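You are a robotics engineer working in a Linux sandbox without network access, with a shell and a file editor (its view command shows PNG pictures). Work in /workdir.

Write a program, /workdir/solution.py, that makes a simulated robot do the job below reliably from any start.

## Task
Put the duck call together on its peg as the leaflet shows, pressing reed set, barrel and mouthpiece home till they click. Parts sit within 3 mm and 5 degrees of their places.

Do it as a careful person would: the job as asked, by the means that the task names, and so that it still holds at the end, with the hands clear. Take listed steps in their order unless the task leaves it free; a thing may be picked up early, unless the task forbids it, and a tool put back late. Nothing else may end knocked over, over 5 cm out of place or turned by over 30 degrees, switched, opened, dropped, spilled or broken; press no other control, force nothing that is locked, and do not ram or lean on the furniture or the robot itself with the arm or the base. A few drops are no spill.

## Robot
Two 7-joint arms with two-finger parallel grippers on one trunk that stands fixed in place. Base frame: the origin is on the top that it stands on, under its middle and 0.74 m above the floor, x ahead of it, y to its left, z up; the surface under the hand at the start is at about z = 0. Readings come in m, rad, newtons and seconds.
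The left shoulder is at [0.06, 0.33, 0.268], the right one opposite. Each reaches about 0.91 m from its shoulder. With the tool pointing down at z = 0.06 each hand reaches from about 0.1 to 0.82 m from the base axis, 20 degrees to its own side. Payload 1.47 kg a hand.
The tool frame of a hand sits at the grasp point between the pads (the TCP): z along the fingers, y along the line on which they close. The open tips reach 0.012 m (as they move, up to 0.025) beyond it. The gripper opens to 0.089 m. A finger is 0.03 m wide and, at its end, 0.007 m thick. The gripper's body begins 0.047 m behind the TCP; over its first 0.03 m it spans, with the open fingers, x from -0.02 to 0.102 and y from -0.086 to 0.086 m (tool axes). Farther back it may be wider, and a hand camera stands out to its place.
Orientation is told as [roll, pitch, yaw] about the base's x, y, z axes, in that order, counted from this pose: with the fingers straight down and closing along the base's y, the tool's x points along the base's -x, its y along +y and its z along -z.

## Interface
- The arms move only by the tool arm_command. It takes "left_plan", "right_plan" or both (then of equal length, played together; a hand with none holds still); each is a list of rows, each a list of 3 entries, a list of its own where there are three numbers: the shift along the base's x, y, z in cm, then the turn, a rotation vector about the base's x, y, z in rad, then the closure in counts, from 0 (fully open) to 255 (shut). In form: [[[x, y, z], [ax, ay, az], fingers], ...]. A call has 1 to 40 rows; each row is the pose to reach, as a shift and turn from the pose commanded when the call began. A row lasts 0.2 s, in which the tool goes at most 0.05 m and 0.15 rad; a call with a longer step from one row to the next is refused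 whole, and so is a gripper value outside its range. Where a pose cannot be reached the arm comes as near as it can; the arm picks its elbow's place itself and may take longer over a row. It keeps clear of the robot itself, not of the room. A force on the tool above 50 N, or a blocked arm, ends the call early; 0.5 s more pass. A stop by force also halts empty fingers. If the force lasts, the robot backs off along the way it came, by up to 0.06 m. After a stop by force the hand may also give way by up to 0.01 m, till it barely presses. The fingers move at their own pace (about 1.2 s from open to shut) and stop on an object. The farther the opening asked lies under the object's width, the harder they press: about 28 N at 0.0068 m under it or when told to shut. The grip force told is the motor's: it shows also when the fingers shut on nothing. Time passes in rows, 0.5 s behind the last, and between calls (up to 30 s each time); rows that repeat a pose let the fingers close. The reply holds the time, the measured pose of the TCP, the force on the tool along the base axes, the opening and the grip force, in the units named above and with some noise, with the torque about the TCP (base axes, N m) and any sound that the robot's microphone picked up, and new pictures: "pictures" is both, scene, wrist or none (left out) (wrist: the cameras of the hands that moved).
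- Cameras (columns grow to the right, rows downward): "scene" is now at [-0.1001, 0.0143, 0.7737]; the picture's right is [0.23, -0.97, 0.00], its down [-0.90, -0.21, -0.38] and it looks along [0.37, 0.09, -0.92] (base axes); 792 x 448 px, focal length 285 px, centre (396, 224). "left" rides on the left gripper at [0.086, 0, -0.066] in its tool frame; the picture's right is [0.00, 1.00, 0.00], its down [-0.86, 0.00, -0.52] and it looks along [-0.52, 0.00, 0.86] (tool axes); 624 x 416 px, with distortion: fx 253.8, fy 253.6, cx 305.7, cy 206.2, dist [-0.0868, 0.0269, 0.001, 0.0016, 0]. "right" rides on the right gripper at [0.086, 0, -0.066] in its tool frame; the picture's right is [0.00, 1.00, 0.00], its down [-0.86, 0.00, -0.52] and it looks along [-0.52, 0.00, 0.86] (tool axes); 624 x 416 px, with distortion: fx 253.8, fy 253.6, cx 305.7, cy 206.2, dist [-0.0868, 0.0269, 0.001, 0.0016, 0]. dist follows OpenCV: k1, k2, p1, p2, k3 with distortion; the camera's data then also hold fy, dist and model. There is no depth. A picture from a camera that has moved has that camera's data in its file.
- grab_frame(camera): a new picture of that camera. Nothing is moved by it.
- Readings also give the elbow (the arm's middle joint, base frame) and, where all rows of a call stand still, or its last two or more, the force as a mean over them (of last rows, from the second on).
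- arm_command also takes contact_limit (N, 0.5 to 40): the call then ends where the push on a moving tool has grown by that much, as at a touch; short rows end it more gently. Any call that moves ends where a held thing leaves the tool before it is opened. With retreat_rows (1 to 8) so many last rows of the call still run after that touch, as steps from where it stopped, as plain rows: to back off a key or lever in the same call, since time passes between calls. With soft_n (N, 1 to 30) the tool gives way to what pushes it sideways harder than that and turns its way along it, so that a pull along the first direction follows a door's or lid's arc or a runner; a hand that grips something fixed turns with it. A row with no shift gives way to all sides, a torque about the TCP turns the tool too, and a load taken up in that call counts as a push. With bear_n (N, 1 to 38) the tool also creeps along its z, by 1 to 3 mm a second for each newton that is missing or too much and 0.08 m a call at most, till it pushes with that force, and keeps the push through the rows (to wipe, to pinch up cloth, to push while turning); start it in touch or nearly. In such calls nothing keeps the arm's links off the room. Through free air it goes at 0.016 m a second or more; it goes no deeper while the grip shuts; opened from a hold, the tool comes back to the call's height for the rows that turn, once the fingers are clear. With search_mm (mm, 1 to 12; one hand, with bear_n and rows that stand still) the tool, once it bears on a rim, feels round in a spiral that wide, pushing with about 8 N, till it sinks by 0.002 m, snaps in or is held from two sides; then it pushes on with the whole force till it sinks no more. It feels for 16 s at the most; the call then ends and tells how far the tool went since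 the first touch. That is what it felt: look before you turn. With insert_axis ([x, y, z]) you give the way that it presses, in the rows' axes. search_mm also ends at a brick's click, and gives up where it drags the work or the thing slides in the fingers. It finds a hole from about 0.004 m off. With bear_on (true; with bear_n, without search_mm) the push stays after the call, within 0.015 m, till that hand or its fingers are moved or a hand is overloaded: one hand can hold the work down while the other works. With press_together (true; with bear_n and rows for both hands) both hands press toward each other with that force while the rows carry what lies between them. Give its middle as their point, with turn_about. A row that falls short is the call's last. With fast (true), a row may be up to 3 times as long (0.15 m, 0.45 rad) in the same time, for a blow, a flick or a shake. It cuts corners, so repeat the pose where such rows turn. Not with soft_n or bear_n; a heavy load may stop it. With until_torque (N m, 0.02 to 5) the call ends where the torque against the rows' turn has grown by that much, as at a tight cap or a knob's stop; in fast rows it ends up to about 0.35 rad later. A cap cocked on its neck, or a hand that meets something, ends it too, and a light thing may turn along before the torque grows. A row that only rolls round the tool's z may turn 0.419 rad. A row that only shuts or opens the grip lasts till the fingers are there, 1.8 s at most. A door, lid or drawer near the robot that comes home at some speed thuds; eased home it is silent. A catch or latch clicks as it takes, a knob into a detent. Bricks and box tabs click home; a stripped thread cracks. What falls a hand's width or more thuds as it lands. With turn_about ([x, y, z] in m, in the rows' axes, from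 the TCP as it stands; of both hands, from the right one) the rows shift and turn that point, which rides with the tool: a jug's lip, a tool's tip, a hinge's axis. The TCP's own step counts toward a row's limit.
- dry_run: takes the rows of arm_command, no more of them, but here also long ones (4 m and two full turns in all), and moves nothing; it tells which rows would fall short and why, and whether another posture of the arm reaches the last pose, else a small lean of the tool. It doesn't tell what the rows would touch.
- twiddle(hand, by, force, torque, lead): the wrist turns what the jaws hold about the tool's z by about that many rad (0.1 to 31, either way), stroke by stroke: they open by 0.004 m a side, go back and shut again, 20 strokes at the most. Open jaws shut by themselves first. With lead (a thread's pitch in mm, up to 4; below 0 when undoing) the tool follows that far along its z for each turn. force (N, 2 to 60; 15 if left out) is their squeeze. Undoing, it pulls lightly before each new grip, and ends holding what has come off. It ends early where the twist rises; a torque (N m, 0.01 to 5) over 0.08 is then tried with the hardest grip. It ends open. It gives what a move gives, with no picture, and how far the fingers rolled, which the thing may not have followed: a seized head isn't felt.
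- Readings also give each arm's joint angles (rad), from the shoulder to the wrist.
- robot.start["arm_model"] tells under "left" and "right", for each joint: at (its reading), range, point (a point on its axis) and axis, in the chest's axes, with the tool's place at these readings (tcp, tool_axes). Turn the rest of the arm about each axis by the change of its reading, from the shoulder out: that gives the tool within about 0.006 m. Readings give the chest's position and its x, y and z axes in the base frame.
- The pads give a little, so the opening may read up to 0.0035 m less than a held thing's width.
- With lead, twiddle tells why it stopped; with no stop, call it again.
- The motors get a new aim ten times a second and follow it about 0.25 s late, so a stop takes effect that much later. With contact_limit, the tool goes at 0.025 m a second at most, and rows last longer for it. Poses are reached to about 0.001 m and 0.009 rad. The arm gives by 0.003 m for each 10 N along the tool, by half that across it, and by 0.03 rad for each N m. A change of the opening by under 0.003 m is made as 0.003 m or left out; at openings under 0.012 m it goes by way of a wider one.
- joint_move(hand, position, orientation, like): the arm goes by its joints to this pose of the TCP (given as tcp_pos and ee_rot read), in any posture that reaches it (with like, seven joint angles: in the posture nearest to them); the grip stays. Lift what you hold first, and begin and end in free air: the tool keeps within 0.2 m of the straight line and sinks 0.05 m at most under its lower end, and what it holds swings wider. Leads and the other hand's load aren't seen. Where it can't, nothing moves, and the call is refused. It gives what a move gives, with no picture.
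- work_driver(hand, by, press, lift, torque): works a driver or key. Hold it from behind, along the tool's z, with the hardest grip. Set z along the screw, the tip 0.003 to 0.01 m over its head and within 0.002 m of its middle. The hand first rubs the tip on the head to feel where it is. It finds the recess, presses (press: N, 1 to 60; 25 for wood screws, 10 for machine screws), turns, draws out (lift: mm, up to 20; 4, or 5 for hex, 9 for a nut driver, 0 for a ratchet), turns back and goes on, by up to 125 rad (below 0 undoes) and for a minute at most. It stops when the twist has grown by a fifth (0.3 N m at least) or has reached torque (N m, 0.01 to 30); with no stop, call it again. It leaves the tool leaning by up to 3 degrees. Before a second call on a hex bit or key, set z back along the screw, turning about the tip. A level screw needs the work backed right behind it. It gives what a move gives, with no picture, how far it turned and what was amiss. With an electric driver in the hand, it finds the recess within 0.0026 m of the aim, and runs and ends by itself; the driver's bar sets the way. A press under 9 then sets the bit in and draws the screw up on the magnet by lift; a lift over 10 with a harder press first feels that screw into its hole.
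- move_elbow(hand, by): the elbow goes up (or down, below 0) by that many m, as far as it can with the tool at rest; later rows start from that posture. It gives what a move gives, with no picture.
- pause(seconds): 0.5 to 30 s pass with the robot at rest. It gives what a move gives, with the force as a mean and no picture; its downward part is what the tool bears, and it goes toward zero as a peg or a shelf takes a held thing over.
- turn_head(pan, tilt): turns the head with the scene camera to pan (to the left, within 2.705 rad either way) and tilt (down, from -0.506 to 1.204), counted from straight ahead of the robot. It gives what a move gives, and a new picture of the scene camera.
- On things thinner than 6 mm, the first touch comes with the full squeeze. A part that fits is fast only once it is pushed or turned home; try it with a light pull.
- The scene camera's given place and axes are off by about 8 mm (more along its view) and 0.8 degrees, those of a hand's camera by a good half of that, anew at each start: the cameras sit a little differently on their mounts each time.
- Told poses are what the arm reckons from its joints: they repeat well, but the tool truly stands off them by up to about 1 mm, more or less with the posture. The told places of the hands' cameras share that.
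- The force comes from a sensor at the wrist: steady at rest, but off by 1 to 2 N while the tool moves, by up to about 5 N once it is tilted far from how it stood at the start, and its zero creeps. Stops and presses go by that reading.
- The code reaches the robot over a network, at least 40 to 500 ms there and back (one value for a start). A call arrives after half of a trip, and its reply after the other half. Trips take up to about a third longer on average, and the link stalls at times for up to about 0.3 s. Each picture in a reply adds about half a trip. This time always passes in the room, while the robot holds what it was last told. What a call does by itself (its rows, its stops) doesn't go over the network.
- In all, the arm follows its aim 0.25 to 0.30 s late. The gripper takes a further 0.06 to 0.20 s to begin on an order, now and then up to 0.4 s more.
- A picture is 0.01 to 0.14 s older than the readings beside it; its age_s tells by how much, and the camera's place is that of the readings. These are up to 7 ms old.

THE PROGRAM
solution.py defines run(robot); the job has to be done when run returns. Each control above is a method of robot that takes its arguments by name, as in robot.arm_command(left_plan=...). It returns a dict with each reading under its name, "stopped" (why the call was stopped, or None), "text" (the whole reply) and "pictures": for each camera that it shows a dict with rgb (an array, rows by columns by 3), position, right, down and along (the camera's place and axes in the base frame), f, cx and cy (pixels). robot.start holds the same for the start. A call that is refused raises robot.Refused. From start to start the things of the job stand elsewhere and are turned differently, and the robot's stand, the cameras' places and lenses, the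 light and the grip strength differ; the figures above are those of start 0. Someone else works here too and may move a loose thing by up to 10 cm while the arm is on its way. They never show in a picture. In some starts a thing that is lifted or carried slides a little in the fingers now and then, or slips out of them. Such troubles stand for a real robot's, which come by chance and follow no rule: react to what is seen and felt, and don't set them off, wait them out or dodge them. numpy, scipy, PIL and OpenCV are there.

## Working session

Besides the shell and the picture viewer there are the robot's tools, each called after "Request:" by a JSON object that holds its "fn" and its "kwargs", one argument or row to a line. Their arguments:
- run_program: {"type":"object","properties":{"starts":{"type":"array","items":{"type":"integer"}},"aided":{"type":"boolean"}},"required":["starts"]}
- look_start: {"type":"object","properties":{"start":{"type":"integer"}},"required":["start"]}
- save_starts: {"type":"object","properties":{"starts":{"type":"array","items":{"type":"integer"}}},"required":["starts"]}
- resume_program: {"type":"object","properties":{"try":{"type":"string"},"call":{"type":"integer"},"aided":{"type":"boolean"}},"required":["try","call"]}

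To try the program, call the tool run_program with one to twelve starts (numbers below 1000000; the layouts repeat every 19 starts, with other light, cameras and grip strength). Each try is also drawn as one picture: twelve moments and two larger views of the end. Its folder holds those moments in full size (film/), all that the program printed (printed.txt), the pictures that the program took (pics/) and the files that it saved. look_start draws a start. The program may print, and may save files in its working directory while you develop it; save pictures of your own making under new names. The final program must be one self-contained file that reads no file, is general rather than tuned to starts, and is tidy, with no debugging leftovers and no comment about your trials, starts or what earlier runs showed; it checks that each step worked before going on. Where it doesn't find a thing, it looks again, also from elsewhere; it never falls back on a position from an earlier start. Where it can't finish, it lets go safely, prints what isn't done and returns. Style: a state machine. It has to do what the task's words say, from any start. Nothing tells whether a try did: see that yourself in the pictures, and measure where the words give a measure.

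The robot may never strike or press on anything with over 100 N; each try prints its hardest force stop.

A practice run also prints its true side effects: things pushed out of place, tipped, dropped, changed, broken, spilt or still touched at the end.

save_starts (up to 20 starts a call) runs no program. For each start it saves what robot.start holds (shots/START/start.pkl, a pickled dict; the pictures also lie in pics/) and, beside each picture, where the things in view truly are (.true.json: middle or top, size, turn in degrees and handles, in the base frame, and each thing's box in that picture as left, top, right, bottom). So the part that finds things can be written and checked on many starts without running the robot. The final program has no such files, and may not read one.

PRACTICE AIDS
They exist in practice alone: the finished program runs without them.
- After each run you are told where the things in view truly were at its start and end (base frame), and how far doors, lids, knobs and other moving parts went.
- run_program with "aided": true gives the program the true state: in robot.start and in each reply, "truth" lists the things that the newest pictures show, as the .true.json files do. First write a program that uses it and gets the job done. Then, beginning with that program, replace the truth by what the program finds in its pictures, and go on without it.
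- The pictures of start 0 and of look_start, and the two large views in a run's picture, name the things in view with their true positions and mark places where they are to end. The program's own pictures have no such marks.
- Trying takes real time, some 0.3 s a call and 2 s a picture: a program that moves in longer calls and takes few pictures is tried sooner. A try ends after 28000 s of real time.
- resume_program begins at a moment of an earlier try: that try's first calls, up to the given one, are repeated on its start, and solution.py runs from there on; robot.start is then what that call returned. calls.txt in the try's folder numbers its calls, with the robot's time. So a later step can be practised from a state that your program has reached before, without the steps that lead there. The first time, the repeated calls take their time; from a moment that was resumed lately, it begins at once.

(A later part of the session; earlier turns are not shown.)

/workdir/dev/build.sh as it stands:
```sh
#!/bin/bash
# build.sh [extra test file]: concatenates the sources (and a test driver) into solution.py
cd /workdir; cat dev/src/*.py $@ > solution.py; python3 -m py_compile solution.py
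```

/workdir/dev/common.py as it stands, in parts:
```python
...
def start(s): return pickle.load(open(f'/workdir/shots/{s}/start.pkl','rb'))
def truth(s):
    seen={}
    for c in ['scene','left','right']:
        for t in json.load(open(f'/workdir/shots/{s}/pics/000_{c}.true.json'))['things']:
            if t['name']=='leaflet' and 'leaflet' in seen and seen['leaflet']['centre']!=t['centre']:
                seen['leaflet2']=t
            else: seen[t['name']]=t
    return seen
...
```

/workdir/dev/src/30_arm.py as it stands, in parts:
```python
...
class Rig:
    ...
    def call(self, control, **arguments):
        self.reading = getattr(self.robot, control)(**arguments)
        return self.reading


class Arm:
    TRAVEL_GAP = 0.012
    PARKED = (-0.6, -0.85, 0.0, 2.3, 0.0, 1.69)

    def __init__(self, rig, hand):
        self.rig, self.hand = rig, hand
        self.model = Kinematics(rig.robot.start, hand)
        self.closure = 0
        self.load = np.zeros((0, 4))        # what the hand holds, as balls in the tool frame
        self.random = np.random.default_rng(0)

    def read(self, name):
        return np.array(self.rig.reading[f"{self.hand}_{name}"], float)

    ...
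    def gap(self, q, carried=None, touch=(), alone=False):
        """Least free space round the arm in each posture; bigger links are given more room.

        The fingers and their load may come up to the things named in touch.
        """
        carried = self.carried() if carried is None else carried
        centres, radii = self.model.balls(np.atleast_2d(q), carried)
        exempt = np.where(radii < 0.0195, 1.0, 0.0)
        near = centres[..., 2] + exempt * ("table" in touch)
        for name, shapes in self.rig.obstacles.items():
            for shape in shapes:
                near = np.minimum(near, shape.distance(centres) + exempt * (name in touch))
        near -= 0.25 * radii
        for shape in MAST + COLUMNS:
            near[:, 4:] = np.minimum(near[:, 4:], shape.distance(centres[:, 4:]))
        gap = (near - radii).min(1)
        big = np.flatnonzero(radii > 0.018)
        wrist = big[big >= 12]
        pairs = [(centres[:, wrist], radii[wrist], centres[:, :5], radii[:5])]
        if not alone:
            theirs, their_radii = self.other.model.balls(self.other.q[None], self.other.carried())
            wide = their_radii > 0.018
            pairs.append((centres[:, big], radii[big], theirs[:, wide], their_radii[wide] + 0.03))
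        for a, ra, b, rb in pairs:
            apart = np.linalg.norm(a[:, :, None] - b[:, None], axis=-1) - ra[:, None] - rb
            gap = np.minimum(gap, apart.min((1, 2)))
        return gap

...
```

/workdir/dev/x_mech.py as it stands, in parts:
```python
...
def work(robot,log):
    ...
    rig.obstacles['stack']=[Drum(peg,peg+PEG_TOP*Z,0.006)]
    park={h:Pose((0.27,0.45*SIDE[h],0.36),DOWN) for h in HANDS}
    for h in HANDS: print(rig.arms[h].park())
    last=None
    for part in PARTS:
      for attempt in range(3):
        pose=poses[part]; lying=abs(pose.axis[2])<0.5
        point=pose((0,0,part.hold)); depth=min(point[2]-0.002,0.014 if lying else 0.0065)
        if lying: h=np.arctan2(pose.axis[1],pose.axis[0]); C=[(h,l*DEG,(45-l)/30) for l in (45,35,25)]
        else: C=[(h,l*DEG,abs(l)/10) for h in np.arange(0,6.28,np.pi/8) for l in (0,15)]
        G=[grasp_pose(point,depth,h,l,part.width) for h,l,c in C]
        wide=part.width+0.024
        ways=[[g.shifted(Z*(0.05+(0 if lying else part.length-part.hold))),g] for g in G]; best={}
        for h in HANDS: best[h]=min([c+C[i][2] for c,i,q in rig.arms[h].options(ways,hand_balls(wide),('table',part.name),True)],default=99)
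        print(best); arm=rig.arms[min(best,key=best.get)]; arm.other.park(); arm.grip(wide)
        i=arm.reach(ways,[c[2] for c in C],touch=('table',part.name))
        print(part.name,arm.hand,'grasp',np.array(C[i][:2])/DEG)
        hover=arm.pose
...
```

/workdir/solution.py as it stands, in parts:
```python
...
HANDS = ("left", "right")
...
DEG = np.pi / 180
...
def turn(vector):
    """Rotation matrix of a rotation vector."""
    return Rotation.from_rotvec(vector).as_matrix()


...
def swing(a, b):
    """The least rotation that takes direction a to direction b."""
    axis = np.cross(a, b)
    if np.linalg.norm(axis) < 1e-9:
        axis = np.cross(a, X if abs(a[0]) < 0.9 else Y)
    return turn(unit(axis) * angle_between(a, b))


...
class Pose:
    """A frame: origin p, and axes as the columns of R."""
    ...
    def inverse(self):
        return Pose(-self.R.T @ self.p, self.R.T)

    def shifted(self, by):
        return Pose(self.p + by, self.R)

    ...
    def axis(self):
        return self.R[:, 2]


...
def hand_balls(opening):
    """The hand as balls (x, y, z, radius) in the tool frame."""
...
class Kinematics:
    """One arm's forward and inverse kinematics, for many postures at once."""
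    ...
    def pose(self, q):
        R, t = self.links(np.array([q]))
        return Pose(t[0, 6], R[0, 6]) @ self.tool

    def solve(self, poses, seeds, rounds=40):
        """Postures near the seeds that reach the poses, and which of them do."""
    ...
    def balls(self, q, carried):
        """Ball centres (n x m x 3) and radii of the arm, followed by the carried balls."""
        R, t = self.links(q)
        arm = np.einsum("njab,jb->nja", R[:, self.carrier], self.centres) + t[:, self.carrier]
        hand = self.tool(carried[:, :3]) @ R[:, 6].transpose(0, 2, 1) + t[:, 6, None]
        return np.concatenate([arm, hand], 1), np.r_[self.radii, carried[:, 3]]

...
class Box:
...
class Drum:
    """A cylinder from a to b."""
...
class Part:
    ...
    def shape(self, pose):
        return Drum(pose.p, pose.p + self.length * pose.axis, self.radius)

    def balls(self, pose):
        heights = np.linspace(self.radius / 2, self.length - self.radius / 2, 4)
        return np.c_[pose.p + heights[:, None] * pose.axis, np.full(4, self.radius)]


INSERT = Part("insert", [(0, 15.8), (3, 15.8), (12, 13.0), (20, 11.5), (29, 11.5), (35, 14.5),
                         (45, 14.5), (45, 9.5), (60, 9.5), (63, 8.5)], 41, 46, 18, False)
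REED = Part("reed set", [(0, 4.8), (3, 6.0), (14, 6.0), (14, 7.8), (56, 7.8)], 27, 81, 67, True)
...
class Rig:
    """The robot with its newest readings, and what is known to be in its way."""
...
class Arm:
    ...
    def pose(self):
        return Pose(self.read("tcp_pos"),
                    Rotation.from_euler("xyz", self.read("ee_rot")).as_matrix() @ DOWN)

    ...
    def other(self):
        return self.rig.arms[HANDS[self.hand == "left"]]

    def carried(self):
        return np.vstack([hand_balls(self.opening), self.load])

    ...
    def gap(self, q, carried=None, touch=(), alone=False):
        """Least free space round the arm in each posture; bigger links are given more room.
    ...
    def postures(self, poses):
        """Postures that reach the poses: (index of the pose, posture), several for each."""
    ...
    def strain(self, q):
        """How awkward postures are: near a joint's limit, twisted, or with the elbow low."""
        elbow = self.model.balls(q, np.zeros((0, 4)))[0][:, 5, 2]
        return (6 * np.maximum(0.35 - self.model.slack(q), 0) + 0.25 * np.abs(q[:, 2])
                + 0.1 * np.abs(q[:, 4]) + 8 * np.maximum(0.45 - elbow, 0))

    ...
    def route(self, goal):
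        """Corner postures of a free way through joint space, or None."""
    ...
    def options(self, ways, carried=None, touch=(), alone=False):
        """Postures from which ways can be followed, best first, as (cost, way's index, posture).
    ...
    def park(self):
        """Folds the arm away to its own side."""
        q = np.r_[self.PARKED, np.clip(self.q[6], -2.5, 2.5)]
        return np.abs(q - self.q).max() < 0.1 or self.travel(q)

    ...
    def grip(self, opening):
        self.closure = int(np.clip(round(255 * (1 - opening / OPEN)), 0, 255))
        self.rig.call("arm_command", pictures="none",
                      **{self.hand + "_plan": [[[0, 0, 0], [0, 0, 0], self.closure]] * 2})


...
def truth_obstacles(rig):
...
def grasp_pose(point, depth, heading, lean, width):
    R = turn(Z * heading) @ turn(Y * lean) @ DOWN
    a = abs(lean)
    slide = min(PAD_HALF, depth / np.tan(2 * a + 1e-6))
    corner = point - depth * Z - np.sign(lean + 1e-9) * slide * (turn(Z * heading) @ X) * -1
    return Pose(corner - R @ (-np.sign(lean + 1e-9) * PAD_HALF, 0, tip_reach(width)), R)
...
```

```bash
cd /workdir && cat > dev/mock.py <<'EOF'
import numpy as np, common
from scipy.spatial.transform import Rotation
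class Mock:
    class Refused(Exception): pass
    def __init__(self,s,S):
        self.S=S; self.start=dict(common.start(s)); self.start['truth']=list(common.truth(s).values()); self.r=dict(self.start,stopped=None,text='')
        self.K={h:S.Kinematics(self.start,h) for h in S.HANDS}; self.calls=0
    def set(self,h,q):
        P=self.K[h].pose(q); self.r=dict(self.r); self.calls+=1
        self.r[h+'_joint angles']=list(q); self.r[h+'_tcp_pos']=list(P.p); self.r[h+'_ee_rot']=list(Rotation.from_matrix(P.R@self.S.DOWN).as_euler('xyz')); return self.r
    def joint_move(self,hand,position,orientation,like): return self.set(hand,np.array(like))
    def dry_run(self,**k): return dict(text='ok')
    def pause(self,seconds): return self.r
    def grab_frame(self,camera): return dict(pictures={camera:None},truth=self.start['truth'])
    def arm_command(self,left_plan=None,right_plan=None,**k):
        for h,plan in (('left',left_plan),('right',right_plan)):
            if plan:
                q=np.array(self.r[h+'_joint angles']); P=self.K[h].pose(q)
                for sh,tw,c in plan: q=self.K[h].solve([self.S.Pose(P.p+np.array(sh)/100,self.S.turn(tw)@P.R)],[q])[0][0]
                self.set(h,q); self.r[h+'_grip_width']=max(0.0888*(1-c/255),0.025)
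        return self.r
EOF
cat > dev/t5.py <<'EOF'
import sys; sys.path.insert(0,'.'); sys.path.insert(0,'dev')
import solution as S
from solution import *
from mock import Mock
rig=Rig(Mock(0,S)); truth_obstacles(rig); del rig.obstacles['o0']
for h in HANDS: rig.arms[h].park()
arm=rig.arms['left']; arm.grip(0.053)
G=[grasp_pose(np.array([0.212,-0.217,0.041]),0.0065,h,0,0.029) for h in np.arange(0,6.28,np.pi/8)]
for c,i,q in arm.options([[g.shifted(Z*0.072),g] for g in G],touch=('table',),alone=True)[:12]: print(round(c,2),i,q,arm.strain(q[None]),arm.gap(q),arm.route(q) is not None)
c,r=arm.model.balls(q[None],arm.carried()); d,s=arm.other.model.balls(arm.other.q[None],arm.other.carried())
D=np.linalg.norm(c[0][:,None]-d[0],axis=-1)-r[:,None]-s; k=np.unravel_index(D.argmin(),D.shape); print(k,D.min(),c[0][k[0]],d[0][k[1]])
EOF
python3 dev/t5.py
```

```text
Traceback (most recent call last):
  File "/workdir/dev/t5.py", line 10, in <module>
    c,r=arm.model.balls(q[None],arm.carried()); d,s=arm.other.model.balls(arm.other.q[None],arm.other.carried())
                        ^
NameError: name 'q' is not defined
```

```bash
cd /workdir && cat > dev/t5.py <<'EOF'
import sys; sys.path.insert(0,'.'); sys.path.insert(0,'dev')
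import solution as S
from solution import *
from mock import Mock
rig=Rig(Mock(0,S)); truth_obstacles(rig); del rig.obstacles['o0']; del rig.obstacles['mid']
for h in HANDS: print(rig.arms[h].park())
arm=rig.arms['left']; arm.grip(0.053); print(arm.opening)
G=[grasp_pose(np.array([0.212,-0.217,0.041]),0.0065,h,0,0.029) for h in np.arange(0,6.28,np.pi/8)]
i,Q=arm.postures([g.shifted(Z*0.072) for g in G]); print(len(Q),arm.gap(Q,alone=True).max(),arm.gap(Q).max())
for c,i,q in arm.options([[g.shifted(Z*0.072),g] for g in G],touch=('table',),alone=True)[:12]: print(round(c,2),i,q,arm.strain(q[None]),arm.gap(q),arm.route(q) is not None)
q=Q[arm.gap(Q).argmax()]
c,r=arm.model.balls(q[None],arm.carried()); d,s=arm.other.model.balls(arm.other.q[None],arm.other.carried())
D=np.linalg.norm(c[0][:,None]-d[0],axis=-1)-r[:,None]-s; k=np.unravel_index(D.argmin(),D.shape); print(k,D.min(),c[0][k[0]],d[0][k[1]])
EOF
python3 dev/t5.py
```

```text
True
True
0.05293176470588235
188 0.06423274324136946 -0.012067055749110933
0.28 15 [ 1.31    0.4215 -0.0114  1.7689  0.0057  0.9513 -2.238 ] [0.0034] [-0.0121] True
0.29 14 [ 1.3268  0.4217 -0.0306  1.7689  0.0154  0.9514 -2.6371] [0.0092] [-0.0147] True
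0.3 0 [ 1.2934  0.4216  0.0078  1.7688 -0.0039  0.9513 -1.8388] [0.0023] [-0.0307] True
0.34 1 [ 1.2767  0.4218  0.027   1.7686 -0.0136  0.9514 -1.4397] [0.0081] [-0.0421] True
0.34 15 [ 1.4267  0.4254 -0.1453  1.7684  0.0734  0.9531 -2.2827] [0.0437] [-0.0121] True
0.37 2 [ 1.2599  0.4222  0.0463  1.7684 -0.0232  0.9516 -1.0406] [0.0139] [-0.0346] True
0.39 3 [ 1.2703  0.4221  0.0344  1.7682 -0.0173  0.9516 -0.6518] [0.0103] [-0.0142] True
0.4 0 [ 1.509   0.4323 -0.2402  1.7674  0.1223  0.9564 -1.9221] [0.0723] [-0.0307] True
0.41 4 [ 1.2765  0.4222  0.0271  1.768  -0.0136  0.9516 -0.2616] [0.0082] [-0.0143] True
0.42 14 [ 0.9331  0.4564  0.4249  1.7643 -0.2223  0.9683 -2.4806] [0.1285] [-0.0147] True
0.43 15 [ 1.5991  0.4441 -0.3451  1.766   0.1781  0.9622 -2.3516] [0.1041] [-0.0121] True
0.43 5 [ 1.2815  0.4222  0.0214  1.7679 -0.0107  0.9517  0.1292] [0.0064] [-0.0158] True
(np.int64(40), np.int64(1)) 0.01793294425088906 [ 0.2074 -0.2281  0.2562] [ 0.1024 -0.2681  0.2679]
```

```bash
cd /workdir && sed -i 's/PARKED = (-0.6, -0.85, 0.0, 2.3, 0.0, 1.69)/PARKED = (1.2, 0.0, -2.0, 1.5, 0.0, 1.64)/; s/their_radii\[wide\] + 0.03/their_radii[wide] + 0.018/' dev/src/30_arm.py && dev/build.sh dev/x_base.py dev/x_mech.py && python3 dev/t5.py | head -6; cat > dev/t6.py <<'EOF'
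import sys,time; sys.path.insert(0,'.'); sys.path.insert(0,'dev')
import solution as S
from mock import Mock
t=time.time(); m=Mock(0,S); S.short=lambda r,a:None; S.see=lambda arm,*a:m.start['truth']; m.start['pictures']=None
for h in S.HANDS: print(m.K[h].pose(list(S.Arm.PARKED)+[0]).p)
S.work(m,[]); print(time.time()-t,m.calls)
EOF
python3 dev/t6.py 2>&1 | grep -v "z-seat"
```

```text
True
True
0.05293176470588235
188 0.06423274324136946 0.06423274324136946
0.22 15 [ 1.31    0.4215 -0.0114  1.7689  0.0057  0.9513 -2.238 ] [0.0034] [0.0642] True
0.23 14 [ 1.3268  0.4217 -0.0306  1.7689  0.0154  0.9514 -2.6371] [0.0092] [0.0612] True
[0.384  0.6635 0.4158]
[ 0.3841 -0.6636  0.4157]
True
True
{'left': np.float64(0.22411341042066718), 'right': np.float64(2.7965779419585335)}
insert left grasp [337.5   0. ]
   w 0.025
   place [ 0. -0. -1.] [ 1.1566 -0.2567  0.0024  2.6138  0.0009  0.7845 -1.9833]
 ['stopped', 'text', 'time_s', 'left_tcp_pos', 'left_ee_rot', 'left_contact_force', 'left_wrist_torque', 'left_grip_width', 'left_gripper_force', 'left_joint angles', 'left_elbow', 'right_tcp_pos', 'right_ee_rot', 'right_contact_force', 'right_wrist_torque', 'right_grip_width', 'right_gripper_force', 'right_joint angles', 'right_elbow', 'chest position', 'chest axes', 'head pan, tilt', 'pictures', 'arm_model', 'truth']
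{'left': 99, 'right': np.float64(1.645752845195441)}
Traceback (most recent call last):
  File "/workdir/dev/t6.py", line 6, in <module>
    S.work(m,[]); print(time.time()-t,m.calls)
    ~~~~~~^^^^^^
  File "/workdir/solution.py", line 659, in work
    print(part.name,arm.hand,'grasp',np.array(C[i][:2])/DEG)
                                              ~^^^
TypeError: list indices must be integers or slices, not NoneType
```

```bash
cd /workdir && cat > dev/t7.py <<'EOF'
import sys,time; sys.path.insert(0,'.'); sys.path.insert(0,'dev')
import solution as S
from solution import *
from mock import Mock
for s,peg in ((0,(0.2,0.01,0)),(0,(0.25,-0.1,0)),(0,(0.18,0.14,0))):
  peg=np.array(peg); rig=Rig(Mock(s,S)); truth_obstacles(rig)
  for k in ['o0','o1','o2','o3','o4']: del rig.obstacles[k]
  rig.obstacles['mid']=[Box(Pose(peg),(-0.036,-0.051,0),(0.036,0.051,0.018)),Drum(peg+(0.06,0.125,0),peg+(0.06,0.125,0.02),0.03)]
  rig.obstacles['stack']=[INSERT.shape(Pose(peg+0.018*Z))]
  for h in HANDS: rig.arms[h].park()
  part=REED; pose=Pose((0,0,0.008),swing(Z,X))
  for h,l in [(0,45),(0,35),(0,25),(0,15),(np.pi,-25),(np.pi,-15),(np.pi,0)]:
    g=grasp_pose(pose((0,0,part.hold)),0.006,h,l*DEG,part.width); held=g.inverse()@pose
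    Sx=[Pose(peg+Z*part.seat,turn(Z*a))@held.inverse() for a in np.arange(0,6.28,np.pi/8)]; out=''
    for hand in HANDS:
        O=rig.arms[hand].options([[s.shifted(Z*0.04),s] for s in Sx],np.vstack([hand_balls(0.0155),part.balls(held)]),('stack','mid'))
        out+=f' {hand} '+(f'{O[0][0]:.2f} n={len({o[1] for o in O})} from {np.arctan2(-Sx[O[0][1]].axis[1],-Sx[O[0][1]].axis[0])/DEG:.0f} {O[0][2].round(1)}' if O else 'none')
    print(peg[:2],round(h),l,out)
EOF
python3 dev/t7.py
```

```text
[0.2  0.01] 0 45  left 0.34 n=13 from -90 [ 1.3  0.4 -0.   1.8 -0.2  1.7 -0.2] right 0.34 n=13 from 90 [ 1.3  0.5 -0.   1.7 -0.2  1.7 -0.2]
[0.2  0.01] 0 35  left 0.35 n=11 from -90 [ 1.3  0.6  0.   1.7 -0.2  1.9 -0.2] right 0.35 n=10 from 90 [ 1.3  0.6  0.   1.6 -0.2  1.9 -0.2]
[0.2  0.01] 0 25  left 0.45 n=9 from -90 [ 1.3  0.7  0.   1.5 -0.2  2.  -0.2] right 0.45 n=8 from 22 [ 0.9  0.7 -0.   1.6  0.4  1.9  0.4]
[0.2  0.01] 0 15  left 1.38 n=5 from 22 [0.5 0.4 0.  2.2 0.9 1.7 0.4] right 1.56 n=3 from 22 [ 0.9  0.8 -0.   1.5  0.5  2.1  0.4]
[0.2  0.01] 3 -25  left 0.38 n=10 from -0 [ 0.5  0.5  0.2  2.   0.6  1.7 -2.7] right 0.39 n=10 from -0 [ 0.5  0.5  0.2  1.9  0.6  1.7 -2.6]
[0.2  0.01] 3 -15  left 0.59 n=7 from 22 [-0.1  0.5  0.6  2.2  0.7  1.5 -2.6] right 0.72 n=6 from 22 [ 0.5  0.8  0.4  1.5  0.3  2.  -2.6]
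[0.2  0.01] 3 0  left 1.22 n=4 from 45 [ 2.4 -0.8 -2.1  2.5  0.7  1.1 -2.6] right 2.64 n=3 from 135 [-0.5 -1.4  2.   1.8 -0.   1.7  2. ]
[ 0.25 -0.1 ] 0 45  left 0.46 n=14 from -158 [ 1.6  0.3 -0.1  2.  -0.7  1.2 -0.8] right 0.34 n=13 from 67 [ 1.   0.3  0.   2.  -0.1  1.6 -0.1]
[ 0.25 -0.1 ] 0 35  left 0.53 n=8 from -180 [ 1.6  0.2 -0.   2.3 -1.2  1.1 -0.8] right 0.35 n=9 from 67 [ 1.   0.4  0.   1.9 -0.1  1.8 -0.1]
[ 0.25 -0.1 ] 0 25  left 0.55 n=6 from -180 [ 1.6  0.3  0.   2.3 -1.3  1.3 -0.6] right 0.41 n=8 from 113 [ 1.4  0.4 -0.1  2.1 -0.5  1.7 -0.4]
[ 0.25 -0.1 ] 0 15  left 2.58 n=2 from -180 [ 0.9  0.6  0.9  2.2 -1.6  1.8 -0.5] right 1.27 n=7 from 113 [ 1.3  0.5  0.1  2.  -0.6  1.9 -0.3]
[ 0.25 -0.1 ] 3 -25  left 0.44 n=6 from 45 [ 0.6  0.3  0.   2.2  1.2  1.3 -2.5] right 0.65 n=8 from -45 [-0.4  0.1  0.5  2.5  0.8  1.4 -2.7]
[ 0.25 -0.1 ] 3 -15  left 0.47 n=5 from 45 [ 0.7  0.4 -0.1  2.2  1.3  1.5 -2.6] right 0.68 n=9 from -45 [-0.6  0.3  0.8  2.5  0.7  1.5 -2.7]
[ 0.25 -0.1 ] 3 0  left 2.68 n=1 from -158 [-0.5 -1.4  1.9  1.9 -0.2  1.3  2. ] right 1.24 n=4 from 90 [ 1.5  0.9 -0.3  1.7 -0.3  2.1  2.7]
[0.18 0.14] 0 45  left 0.34 n=10 from -68 [ 1.1  0.1  0.   2.3 -0.1  1.6 -0.1] right 0.44 n=11 from 22 [ 1.1  0.7 -0.   1.4  0.5  1.7  0.6]
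[0.18 0.14] 0 35  left 0.34 n=10 from -68 [ 1.1  0.2  0.   2.2 -0.1  1.7 -0.1] right 0.49 n=9 from -0 [ 1.   0.6 -0.   1.6  0.7  1.6  0.7]
[0.18 0.14] 0 25  left 0.35 n=7 from -68 [ 1.1  0.4  0.   2.1 -0.1  1.8 -0. ] right 0.57 n=6 from -23 [ 0.9  0.5 -0.   2.   1.   1.4  0.7]
[0.18 0.14] 0 15  left 1.20 n=6 from -68 [ 1.1  0.5  0.   2.  -0.1  2.  -0. ] right 1.40 n=5 from -23 [ 0.8  0.6 -0.   1.9  1.1  1.6  0.6]
[0.18 0.14] 3 -25  left 0.61 n=7 from -23 [-0.3  0.6  1.   2.2  0.   1.7 -2.6] right 0.40 n=7 from -23 [ 1.   0.5 -0.1  2.   1.1  1.5 -2.5]
[0.18 0.14] 3 -15  left 0.52 n=6 from -23 [ 0.   0.6  0.7  2.1  0.1  1.8 -2.7] right 0.42 n=6 from -23 [ 0.9  0.6 -0.1  1.9  1.2  1.6 -2.6]
[0.18 0.14] 3 0  left 1.14 n=3 from -68 [ 0.4  0.9  0.8  1.8 -0.3  2.2 -2.7] right 2.33 n=3 from -180 [-0.3 -1.2  2.   2.  -0.5  1.1  2.2]
```

```bash
cd /workdir && python3 - <<'EOF'
p='dev/x_mech.py'; s=open(p).read()
s=s.replace("C=[(h,l*DEG,(45-l)/30) for l in (45,35,25)]","C=[(h,l*DEG,(45-l)/30) for l in (45,35,25,15,0)]+[(h+np.pi,-l*DEG,(45-l)/30) for l in (25,15,0)]")
open(p,'w').write(s)
EOF
dev/build.sh dev/x_base.py dev/x_mech.py; python3 dev/t6.py 2>&1 | grep -v "z-seat" | cut -c1-150
```

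```text
[0.384  0.6635 0.4158]
[ 0.3841 -0.6636  0.4157]
True
True
{'left': np.float64(0.22411341042066718), 'right': np.float64(2.7965779419585335)}
insert left grasp [337.5   0. ]
   w 0.025
   place [ 0. -0. -1.] [ 1.1566 -0.2567  0.0024  2.6138  0.0009  0.7845 -1.9833]
 ['stopped', 'text', 'time_s', 'left_tcp_pos', 'left_ee_rot', 'left_contact_force', 'left_wrist_torque', 'left_grip_width', 'left_gripper_force', 'lef
{'left': np.float64(3.447234470646884), 'right': np.float64(1.444221370233289)}
reed set right grasp [313. -15.]
   w 0.025
   place [-0.9048 -0.3383 -0.2588] [ 0.531   0.8094  0.3697  1.5519  0.3611  1.9754 -2.6059]
{'left': 99, 'right': np.float64(1.4930660121224035)}
barrel right grasp [329.   0.]
   w 0.025
   place [-0.8039 -0.5948  0.    ] [ 0.907   0.9634  0.0113  1.2254  0.4538  2.4698 -2.7671]
{'left': 99, 'right': 99}
Traceback (most recent call last):
  File "/workdir/dev/t6.py", line 6, in <module>
    S.work(m,[]); print(time.time()-t,m.calls)
    ~~~~~~^^^^^^
  File "/workdir/solution.py", line 659, in work
    print(part.name,arm.hand,'grasp',np.array(C[i][:2])/DEG)
                                              ~^^^
TypeError: list indices must be integers or slices, not NoneType
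```

```bash
cd /workdir && sed -i 's/for l in (0,15)\]/for l in (0,12,24,36,-12,-24)]/' dev/x_mech.py && dev/build.sh dev/x_base.py dev/x_mech.py; python3 dev/t6.py 2>&1 | grep -v "z-seat" | cut -c1-150 | tail -8
```

```text
band right grasp [247.5 -12. ]
   w 0.025
   place [-0.147  -0.147  -0.9781] [ 1.1016 -0.1352  0.0338  2.2769  0.0814  1.1982  0.3121]
{'left': np.float64(1.1730684942290581), 'right': np.float64(0.2742120637577342)}
mouthpiece right grasp [225.   0.]
   w 0.025
   place [ 0.  0. -1.] [ 1.1801 -0.2931  0.0002  2.4664  0.0002  0.9684  0.0022]
9.064507722854614 86
```

Request:
{"fn": "run_program", "kwargs": {
  "starts": [0],
  "aided": true
}}

```text
start 0: the program ran to its end; ended at 216 s after 160 calls; force stops 0; side effects: none; picture: runs/013_start0/film.png
truly, at the start (base frame, m): call insert middle [0.212, -0.217, 0.032], turned -142.0 degrees; brass band middle [0.068, 0.06, 0.006], turned 17.0 degrees; reed set middle [0.191, 0.151, 0.008], turned 43.0 degrees; call barrel middle [0.224, 0.238, 0.016], turned -121.0 degrees; mouthpiece middle [0.313, 0.252, 0.014], turned 105.0 degrees; leaflet middle [0.506, 0.007, 0.133], turned -107.0 degrees; pump cover middle [0.22, 0.61, 0.139], turned -90.0 degrees; new impeller middle [0.18, 0.44, 0.012], turned -90.0 degrees; leaflet middle [0.489, 0.61, 0.133], turned -90.0 degrees
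truly, at the end (base frame, m): call insert middle [0.2, 0.01, 0.05], turned -116.0 degrees; brass band middle [0.2, 0.01, 0.12], turned -2.0 degrees; reed set middle [0.2, 0.01, 0.097], turned 120.0 degrees; call barrel middle [0.2, 0.01, 0.1], turned -51.0 degrees; mouthpiece middle [0.2, 0.01, 0.14], turned 117.0 degrees; leaflet middle [0.51, 0.006, 0.133], turned -107.0 degrees; leaflet middle [0.489, 0.61, 0.133], turned -90.0 degrees
0.0335 []
   z-seat [-0.2223  0.2331  0.2992]
25   |  | stopped None | F [-0.7 -0.7 20.4] w 0.0335 []
   z-seat [-0.1223  0.1331 -5.3008]
30   |  | stopped None | F [-0.4 -1.6 28.7] w 0.0335 []
   z-seat [-0.5223  0.1331 -6.5008]
   pressed [([0.2, 0.01, 0.1], -53.0, 0)]
   released [([0.2, 0.01, 0.1], -53.0, 0)]
   after [([0.2, 0.01, 0.1], -53.0, 0)]
{'left': np.float64(3.5984265949835432), 'right': np.float64(1.7386173641674791)}
band right grasp [247.5 -12. ]
   hover [([0.068, 0.06, 0.006], 17.0, 0)]
   open [([0.068, 0.06, 0.006], 17.0, 0)]
   shut [([0.067, 0.06, 0.006], 17.0, 0)]
   lifted [([0.068, 0.06, 0.061], 17.0, 0)]
   w 0.0345
   place [-0.1483 -0.1507 -0.9774] [ 1.098 -0.129  0.038  2.271  0.08   1.204  0.312]
   above [([0.199, 0.01, 0.145], -6.0, 0)]
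   |  | stopped stopped in row 6 (right hand): the force on the tool changed by as much as was asked; the commanded pose now lies on the row's line, as far along as the tool got | F [-0.3 -0.3  0.7] w 0.0345 []
   z-seat [ 0.1571  0.3677 19.8   ]
   touch [([0.199, 0.01, 0.139], -5.0, 0)]
   released [([0.2, 0.01, 0.12], -3.0, 0)]
   after [([0.2, 0.01, 0.12], -3.0, 0)]
{'left': np.float64(1.1741314228940665), 'right': np.float64(0.27893804657295107)}
mouthpiece right grasp [225.   0.]
   hover [([0.313, 0.252, 0.014], 105.0, 0)]
   open [([0.313, 0.252, 0.014], 105.0, 0)]
   shut [([0.312, 0.252, 0.014], 105.0, 0)]
   lifted [([0.313, 0.252, 0.085], 105.0, 1)]
   w 0.0333
   place [ 0.0014  0.0014 -1.    ] [ 1.103 -0.298  0.077  2.471  0.028  0.965  0.365]
   above [([0.199, 0.01, 0.153], 113.0, 0)]
   |  | stopped stopped in row 6 (right hand): the force on the tool changed by as much as was asked; the commanded pose now lies on the row's line, as far along as the tool got | F [-0.4 -0.4  0.6] w 0.0325 []
   z-seat [0.5 0.3 8.4]
   touch [([0.199, 0.011, 0.148], 114.0, 0)]
8   |  | stopped None | F [ 0.  -1.4  7.7] w 0.0325 []
   z-seat [1.  1.1 6.8]
12   |  | stopped None | F [-0.6 -1.7 12.1] w 0.032 []
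   z-seat [0.8 1.8 5. ]
16   |  | stopped None | F [-0.2 -2.3 15.7] w 0.032 [('heard', 'snap')]
   z-seat [1.6 2.7 1.2]
20   |  | stopped None | F [-0.6 -3.1 19.6] w 0.032 []
   z-seat [1.8 3.  0.5]
25   |  | stopped None | F [-1.5 -4.9 25.6] w 0.032 []
   z-seat [ 2.4  3.6 -0.9]
30   |  | stopped None | F [-1.4 -5.5 30.7] w 0.032 []
   z-seat [ 2.8  4.3 -0.9]
   pressed [([0.202, 0.015, 0.14], 117.0, 3)]
   released [([0.2, 0.01, 0.14], 117.0, 0)]
   after [([0.2, 0.01, 0.14], 117.0, 0)]
```

```bash
cd /workdir && cut -c1-260 runs/013_start0/printed.txt | grep -v "^left_\|^right_\|^chest\|^head" | head -70
```

```text
True
False
{'left': np.float64(0.22426424262543293), 'right': np.float64(2.7248489963990914)}
insert left grasp [337.5   0. ]
   hover [([0.212, -0.217, 0.032], -142.0, 0)]
   open [([0.212, -0.217, 0.032], -142.0, 0)]
   shut [([0.213, -0.217, 0.032], -142.0, 0)]
   lifted [([0.215, -0.217, 0.103], -142.0, 0)]
   w 0.0295
   place [-0.     0.004 -1.   ] [ 1.117 -0.255  0.045  2.615  0.014  0.787 -1.99 ]
   above [([0.201, 0.011, 0.081], -119.0, 0)]
   |  | stopped stopped in row 17 (left hand): the force on the tool changed by as much as was asked; the commanded pose now lies on the row's line, as far along as the tool got | F [ 0.  -0.3  0.6] w 0.0295 []
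   z-seat [-0.2313 -0.3482  1.9   ]
   touch [([0.2, 0.011, 0.051], -119.0, 1)]
time_s: 38.8
left joints allow a turn about the tool's z of: [1.047, -5.061]
stopped in row 17 (left hand): the force on the tool changed by as much as was asked; the commanded pose now lies on the row's line, as far along as the tool got ['stopped', 'text', 'time_s', 'left_tcp_pos', 'left_ee_rot', 'left_contact_force', 'left_wrist_tor
   released [([0.2, 0.011, 0.051], -119.0, 0)]
   after [([0.2, 0.011, 0.051], -119.0, 0)]
{'left': np.float64(3.452297846225719), 'right': np.float64(1.443201370233289)}
reed set right grasp [313. -15.]
   hover [([0.191, 0.151, 0.008], 43.0, 90)]
   open [([0.191, 0.151, 0.008], 43.0, 90)]
   shut [([0.191, 0.151, 0.008], 43.0, 90)]
   lifted [([0.19, 0.152, 0.058], 43.0, 90)]
   w 0.0155
   place [-0.9052 -0.3355 -0.261 ] [ 0.522  0.81   0.38   1.555  0.358  1.97  -2.599]
   above [([0.2, 0.01, 0.113], 111.0, 0)]
   |  | stopped stopped in row 9 (right hand): the force on the tool changed by as much as was asked; the commanded pose now lies on the row's line, as far along as the tool got | F [-0.3  0.3  1.1] w 0.0155 []
   z-seat [0.1329 0.7965 7.0937]
   touch [([0.2, 0.01, 0.102], 111.0, 0)]
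8   |  | stopped None | F [-0.2 -0.6  7.9] w 0.0155 []
   z-seat [0.2329 0.7965 6.5937]
12   |  | stopped None | F [-0.5  0.2 11.2] w 0.0155 []
   z-seat [0.3329 0.6965 6.3937]
16   |  | stopped None | F [-0.3 -0.6 16.5] w 0.0155 []
   z-seat [0.4329 0.8965 6.1937]
20   |  | stopped None | F [-0.5 -1.1 19.6] w 0.0155 []
   z-seat [0.5329 0.9965 6.0937]
25   |  | stopped None | F [ 0.  -2.3 24.8] w 0.0155 []
   z-seat [0.6329 1.0965 5.9937]
30   |  | stopped None | F [ 0.4 -3.8 30.6] w 0.0155 []
   z-seat [0.7329 1.2965 5.6937]
   pressed [([0.201, 0.011, 0.101], 111.0, 1)]
   released [([0.2, 0.011, 0.097], 109.0, 0)]
   after [([0.2, 0.011, 0.097], 109.0, 0)]
{'left': 99, 'right': np.float64(1.4932819067933296)}
barrel right grasp [329.   0.]
   hover [([0.224, 0.238, 0.016], -121.0, 90)]
   open [([0.224, 0.238, 0.016], -121.0, 90)]
   shut [([0.223, 0.238, 0.016], -121.0, 90)]
   lifted [([0.224, 0.237, 0.067], -121.0, 90)]
   w 0.0335
   place [-0.805  -0.5932  0.    ] [ 0.866  0.962  0.073  1.234  0.436  2.456 -2.733]
   above [([0.201, 0.01, 0.164], -53.0, 0)]
   |  | stopped stopped in row 29 (right hand): the force on the tool changed by as much as was asked; the commanded pose now lies on the row's line, as far along as the tool got | F [-0.3  0.1 -0.1] w 0.0335 []
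   z-seat [-0.3223 -0.3669 11.5992]
   touch [([0.2, 0.01, 0.111], -53.0, 0)]
8   |  | stopped None | F [-0.9 -0.5  5.5] w 0.0335 []
   z-seat [-0.5223 -0.0669  6.5992]
12   |  | stopped None | F [-0.2 -1.  11.1] w 0.0335 []
   z-seat [-0.3223  0.0331  4.9992]
16   |  | stopped None | F [-0.7 -1.9 14.6] w 0.0335 [('heard', 'snap')]
   z-seat [-0.3223  0.2331  0.3992]
20   |  | stopped None | F [-0.7 -0.9 19.7] w 0.0335 []
   z-seat [-0.2223  0.2331  0.2992]
25   |  | stopped None | F [-0.7 -0.7 20.4] w 0.0335 []
   z-seat [-0.1223  0.1331 -5.3008]
30   |  | stopped None | F [-0.4 -1.6 28.7] w 0.0335 []
   z-seat [-0.5223  0.1331 -6.5008]
```

View /workdir/runs/013_start0/film.png

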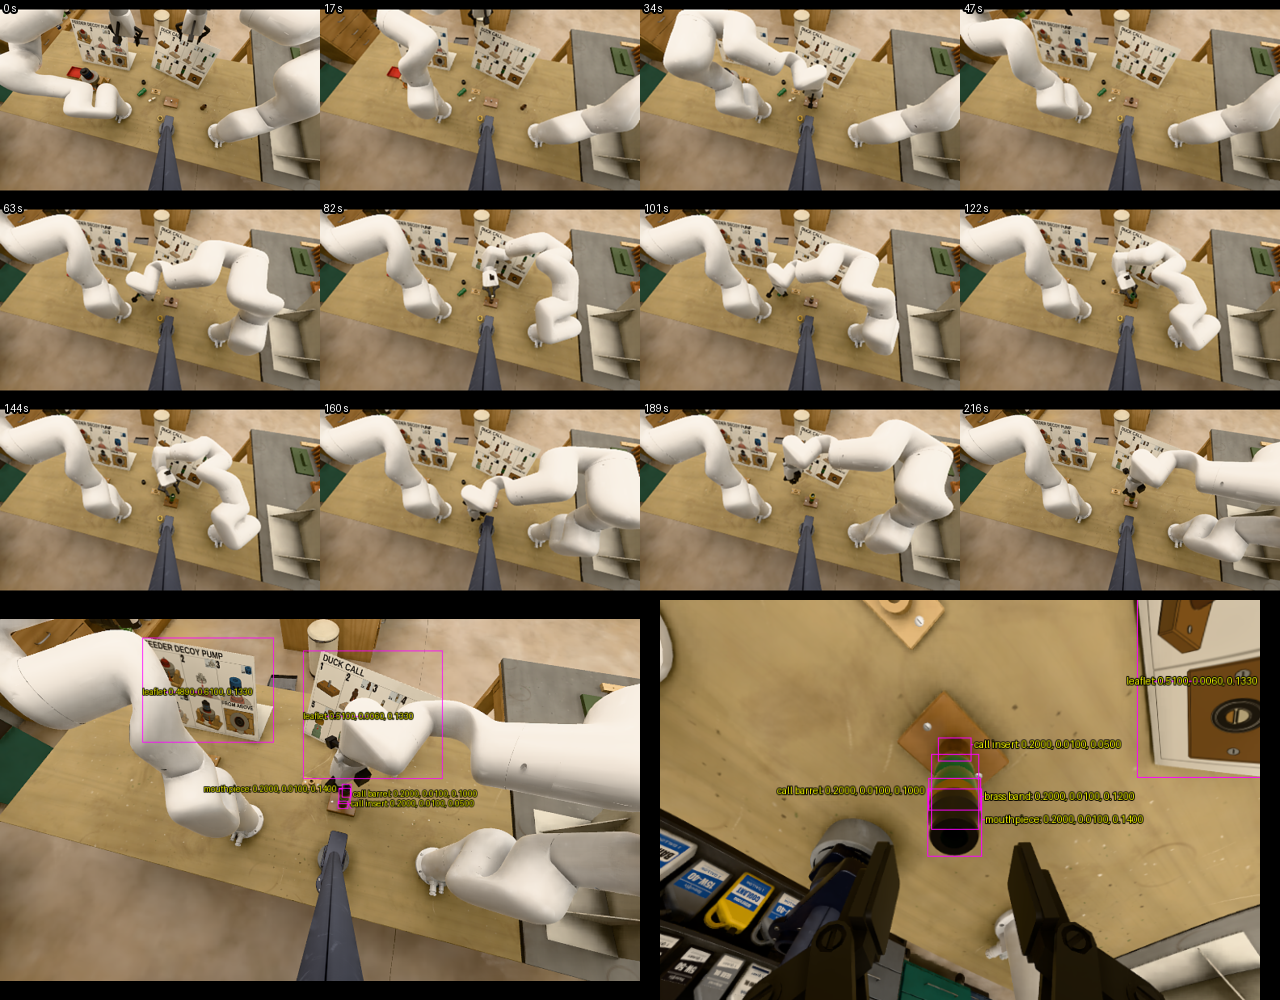

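```bash
cd /workdir && sed -n 1,125p runs/013_start0/calls.txt | awk '{printf "%s:%s:%s  ",$1,$2,substr($4,1,5)}'; sed -i 's/PARKED = (1.2, 0.0, -2.0, 1.5, 0.0, 1.64)/PARKED = (1.0, -0.35, -1.7, 1.6, -0.35, 1.55)/' dev/src/30_arm.py; python3 - <<'EOF'
import pickle
L=pickle.load(open('/workdir/runs/013_start0/log.pkl','rb'))
print()
for i,e in enumerate(L): print(i,e['tag'],[t['centre'] for t in e['truth'] if t['name']=='leaflet' and abs(t['centre'][1])<0.1],end='; ')
EOF
```

```text
1:1.6:joint  2:3.4:joint  3:5.1:joint  4:6.9:joint  5:8.6:joint  6:11.4:joint  7:13.1:arm_c  8:16.7:joint  9:19.4:joint  10:19.6:dry_r  11:19.8:grab_  12:22.2:arm_c  13:23.3:arm_c  14:24.4:arm_c  15:24.7:grab_  16:26.7:arm_c  17:26.9:grab_  18:28.4:arm_c  19:28.6:grab_  20:30.8:joint  21:31.0:dry_r  22:32.1:arm_c  23:33.2:arm_c  24:34.3:arm_c  25:34.5:grab_  26:38.8:arm_c  27:39.0:grab_  28:40.7:arm_c  29:40.9:grab_  30:42.3:arm_c  31:42.5:grab_  32:45.5:joint  33:47.1:joint  34:48.6:joint  35:50.5:arm_c  36:52.6:joint  37:54.8:joint  38:55.0:dry_r  39:55.2:grab_  40:56.7:arm_c  41:57.8:arm_c  42:58.9:arm_c  43:59.1:grab_  44:61.0:arm_c  45:61.2:grab_  46:62.6:arm_c  47:62.8:grab_  48:65.2:joint  49:67.2:joint  50:67.5:dry_r  51:68.7:arm_c  52:69.9:arm_c  53:70.1:grab_  54:72.7:arm_c  55:72.9:grab_  56:75.3:arm_c  57:77.6:arm_c  58:80.0:arm_c  59:82.3:arm_c  60:84.6:arm_c  61:86.9:arm_c  62:87.2:grab_  63:89.9:arm_c  64:90.1:grab_  65:91.5:arm_c  66:91.8:grab_  67:93.8:joint  68:95.3:arm_c  69:97.0:joint  70:98.8:joint  71:99.0:dry_r  72:99.2:grab_  73:100.9:arm_c  74:102.0:arm_c  75:103.1:arm_c  76:103.3:grab_  77:105.2:arm_c  78:105.4:grab_  79:106.8:arm_c  80:107.0:grab_  81:109.5:joint  82:111.4:joint  83:111.7:dry_r  84:112.8:arm_c  85:113.9:arm_c  86:115.0:arm_c  87:115.2:grab_  88:121.9:arm_c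  89:122.1:grab_  90:124.5:arm_c  91:126.9:arm_c  92:129.2:arm_c  93:131.5:arm_c  94:133.8:arm_c  95:136.2:arm_c  96:136.4:grab_  97:139.1:arm_c  98:139.3:grab_  99:140.7:arm_c  100:140.9:grab_  101:143.7:joint  102:145.3:arm_c  103:148.9:joint  104:151.6:joint  105:151.8:dry_r  106:152.0:grab_  107:153.6:arm_c  108:154.8:arm_c  109:155.9:arm_c  110:156.1:grab_  111:158.2:arm_c  112:158.4:grab_  113:159.8:arm_c  114:160.0:grab_  115:161.8:joint  116:162.8:joint  117:163.0:dry_r  118:164.1:arm_c  119:165.2:arm_c  120:166.4:arm_c  121:166.6:grab_  122:168.6:arm_c  123:168.9:grab_  124:170.7:arm_c  125:170.9:grab_  
0 hover [[0.51, 0.006, 0.133]]; 1 open [[0.51, 0.006, 0.133]]; 2 shut [[0.51, 0.006, 0.133]]; 3 lifted [[0.51, 0.006, 0.133]]; 4 above [[0.51, 0.006, 0.133]]; 5 touch [[0.51, 0.006, 0.133]]; 6 released [[0.51, 0.006, 0.133]]; 7 after [[0.51, 0.006, 0.133]]; 8 hover [[0.51, 0.006, 0.133]]; 9 open [[0.51, 0.006, 0.133]]; 10 shut [[0.51, 0.006, 0.133]]; 11 lifted [[0.51, 0.006, 0.133]]; 12 above [[0.51, 0.006, 0.133]]; 13 touch [[0.51, 0.006, 0.133]]; 14 pressed [[0.51, 0.006, 0.133]]; 15 released [[0.51, 0.006, 0.133]]; 16 after [[0.51, 0.006, 0.133]]; 17 hover [[0.51, 0.006, 0.133]]; 18 open [[0.51, 0.006, 0.133]]; 19 shut [[0.51, 0.006, 0.133]]; 20 lifted [[0.51, 0.006, 0.133]]; 21 above [[0.51, 0.006, 0.133]]; 22 touch [[0.51, 0.006, 0.133]]; 23 pressed [[0.51, 0.006, 0.133]]; 24 released [[0.51, 0.006, 0.133]]; 25 after [[0.51, 0.006, 0.133]]; 26 hover [[0.51, 0.006, 0.133]]; 27 open [[0.51, 0.006, 0.133]]; 28 shut [[0.51, 0.006, 0.133]]; 29 lifted [[0.51, 0.006, 0.133]]; 30 above [[0.51, 0.006, 0.133]]; 31 touch [[0.51, 0.006, 0.133]]; 32 released [[0.51, 0.006, 0.133]]; 33 after [[0.51, 0.006, 0.133]]; 34 hover [[0.51, 0.006, 0.133]]; 35 open [[0.51, 0.006,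 0.133]]; 36 shut [[0.51, 0.006, 0.133]]; 37 lifted [[0.51, 0.006, 0.133]]; 38 above [[0.51, 0.006, 0.133]]; 39 touch [[0.51, 0.006, 0.133]]; 40 pressed [[0.51, 0.006, 0.133]]; 41 released [[0.51, 0.006, 0.133]]; 42 after [[0.51, 0.006, 0.133]]; 
```

```bash
cd /workdir && cat > dev/x_t.py <<'EOF'
def run(robot):
    Arm.PARKED=(1.2, 0.0, -2.0, 1.5, 0.0, 1.64)
    rig=Rig(robot); truth_obstacles(rig); call=rig.call
    def c(control,**k):
        r=call(control,**k); a=rig.arms[k['hand']]
        print(k['hand'],np.array(k['like']),a.q,a.pose.p,r['stopped'],a.gap(a.q),[t['centre'] for t in robot.grab_frame(camera='scene')['truth'] if t['name']=='leaflet']); return r
    rig.call=c
    for h in HANDS: print(rig.arms[h].park())
    print(rig.arms['right'].park())
EOF
dev/build.sh dev/x_base.py dev/x_t.py
```

```text
(no output)
```

Request:
{"fn": "run_program", "kwargs": {
  "starts": [0],
  "aided": true
}}

```text
start 0: the program ran to its end; ended at 13 s after 12 calls; force stops 0; side effects: none; picture: runs/014_start0/film.png
truly, at the start (base frame, m): call insert middle [0.212, -0.217, 0.032], turned -142.0 degrees; brass band middle [0.068, 0.06, 0.006], turned 17.0 degrees; reed set middle [0.191, 0.151, 0.008], turned 43.0 degrees; call barrel middle [0.224, 0.238, 0.016], turned -121.0 degrees; mouthpiece middle [0.313, 0.252, 0.014], turned 105.0 degrees; leaflet middle [0.506, 0.007, 0.133], turned -107.0 degrees; pump cover middle [0.22, 0.61, 0.139], turned -90.0 degrees; new impeller middle [0.18, 0.44, 0.012], turned -90.0 degrees; leaflet middle [0.489, 0.61, 0.133], turned -90.0 degrees
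truly, at the end (base frame, m): call insert middle [0.212, -0.217, 0.032], turned -142.0 degrees; brass band middle [0.068, 0.06, 0.006], turned 17.0 degrees; reed set middle [0.191, 0.151, 0.008], turned 43.0 degrees; call barrel middle [0.224, 0.238, 0.016], turned -121.0 degrees; mouthpiece middle [0.313, 0.252, 0.014], turned 105.0 degrees; pump cover middle [0.22, 0.61, 0.139], turned -90.0 degrees; leaflet middle [0.489, 0.61, 0.133], turned -90.0 degrees; leaflet middle [0.14, -0.761, 0.133], turned 0.0 degrees; scrap tray middle [0.27, 0.81, 0.011], turned -90.0 degrees
left [ 1.1928 -0.5117 -1.2111  1.7789 -0.2001  1.5961 -2.4379] [ 1.194 -0.51  -1.216  1.777 -0.197  1.597 -2.443] [0.4681 0.4208 0.3573] None [0.0619] [[0.506, 0.007, 0.133], [0.489, 0.61, 0.133]]
left [ 1.2    0.    -2.     1.5    0.     1.64  -2.435] [ 1.037 -0.012 -1.831  1.494 -0.007  1.644 -2.429] [0.384  0.6641 0.4163] None [0.0642] [[0.506, 0.007, 0.133], [0.489, 0.61, 0.133]]
True
right [ 0.6993  0.0813 -0.5073  1.58   -0.0187  1.482  -2.45  ] [ 0.628  0.08  -0.429  1.58  -0.024  1.484 -2.443] [ 0.5497 -0.2339  0.3599] None [0.0769] [[0.489, 0.61, 0.133], [0.506, 0.007, 0.133]]
right [ 0.9497  0.0407 -1.2537  1.54   -0.0093  1.561  -2.45  ] [ 0.867  0.026 -1.161  1.543 -0.021  1.56  -2.438] [ 0.5188 -0.4707  0.3997] None [0.1012] [[0.489, 0.61, 0.133]]
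right [ 1.2   0.   -2.    1.5   0.    1.64 -2.45] [ 0.846  0.005 -1.653  1.499  0.01   1.644 -2.452] [ 0.3836 -0.6629  0.4162] None [0.1012] [[0.489, 0.61, 0.133], [0.14, -0.761, 0.133]]
True
right [ 1.2    0.    -2.     1.5    0.     1.64  -2.452] [ 0.869 -0.007 -1.663  1.499 -0.007  1.641 -2.443] [ 0.384  -0.6637  0.416 ] None [0.1012] [[0.489, 0.61, 0.133], [0.14, -0.761, 0.133]]
True
```

```bash
cd /workdir && cat > dev/x_t.py <<'EOF'
def run(robot):
    rig=Rig(robot)
    for h in HANDS: print(rig.arms[h].q,rig.arms[h].pose.p)
    print([t['centre'] for c in ('scene','left') for t in robot.grab_frame(camera=c)['truth'] if t['name']=='leaflet'])
EOF
dev/build.sh dev/x_base.py dev/x_t.py
```

```text
(no output)
```

Request:
{"fn": "resume_program", "kwargs": {
  "try": "013_start0",
  "call": 7,
  "aided": true
}}

```text
start 0: the program ran to its end; ended at 14 s after 2 calls; force stops 0; side effects: none; picture: runs/015_start0/film.png
truly, at the start (base frame, m): call insert middle [0.212, -0.217, 0.032], turned -142.0 degrees; brass band middle [0.068, 0.06, 0.006], turned 17.0 degrees; reed set middle [0.191, 0.151, 0.008], turned 43.0 degrees; call barrel middle [0.224, 0.238, 0.016], turned -121.0 degrees; mouthpiece middle [0.313, 0.252, 0.014], turned 105.0 degrees; leaflet middle [0.506, 0.007, 0.133], turned -107.0 degrees; pump cover middle [0.22, 0.61, 0.139], turned -90.0 degrees; new impeller middle [0.18, 0.44, 0.012], turned -90.0 degrees; leaflet middle [0.489, 0.61, 0.133], turned -90.0 degrees
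truly, at the end (base frame, m): call insert middle [0.212, -0.217, 0.032], turned -142.0 degrees; brass band middle [0.068, 0.06, 0.006], turned 17.0 degrees; reed set middle [0.191, 0.151, 0.008], turned 43.0 degrees; call barrel middle [0.224, 0.238, 0.016], turned -121.0 degrees; mouthpiece middle [0.313, 0.252, 0.014], turned 105.0 degrees; pump cover middle [0.22, 0.61, 0.139], turned -90.0 degrees; leaflet middle [0.489, 0.61, 0.133], turned -90.0 degrees; leaflet middle [0.14, -0.761, 0.133], turned 0.0 degrees
[ 1.021  0.003 -1.826  1.501  0.009  1.639 -2.44 ] [0.3841 0.6635 0.4158]
[ 0.527 -0.009 -1.319  1.504 -0.01   1.635 -2.442] [ 0.3839 -0.664   0.4156]
[[0.489, 0.61, 0.133], [0.14, -0.761, 0.133], [0.489, 0.61, 0.133], [0.14, -0.761, 0.133]]
```

Request:
{"fn": "resume_program", "kwargs": {
  "try": "013_start0",
  "call": 8,
  "aided": true
}}

```text
start 0: the program ran to its end; ended at 17 s after 2 calls; force stops 0; side effects: none; picture: runs/016_start0/film.png
truly, at the start (base frame, m): call insert middle [0.212, -0.217, 0.032], turned -142.0 degrees; brass band middle [0.068, 0.06, 0.006], turned 17.0 degrees; reed set middle [0.191, 0.151, 0.008], turned 43.0 degrees; call barrel middle [0.224, 0.238, 0.016], turned -121.0 degrees; mouthpiece middle [0.313, 0.252, 0.014], turned 105.0 degrees; leaflet middle [0.506, 0.007, 0.133], turned -107.0 degrees; pump cover middle [0.22, 0.61, 0.139], turned -90.0 degrees; new impeller middle [0.18, 0.44, 0.012], turned -90.0 degrees; leaflet middle [0.489, 0.61, 0.133], turned -90.0 degrees
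truly, at the end (base frame, m): call insert middle [0.212, -0.217, 0.032], turned -142.0 degrees; brass band middle [0.068, 0.06, 0.006], turned 17.0 degrees; reed set middle [0.191, 0.151, 0.008], turned 43.0 degrees; call barrel middle [0.224, 0.238, 0.016], turned -121.0 degrees; mouthpiece middle [0.313, 0.252, 0.014], turned 105.0 degrees; leaflet middle [0.506, 0.007, 0.133], turned -107.0 degrees; leaflet middle [0.14, -0.761, 0.133], turned 0.0 degrees
[ 1.108  0.202 -0.857  1.63  -0.009  1.3   -2.33 ] [0.5773 0.1847 0.3213]
[ 0.527 -0.009 -1.319  1.504 -0.01   1.635 -2.442] [ 0.384  -0.6639  0.4156]
[[0.506, 0.007, 0.133], [0.14, -0.761, 0.133], [0.506, 0.007, 0.133], [0.14, -0.761, 0.133]]
```

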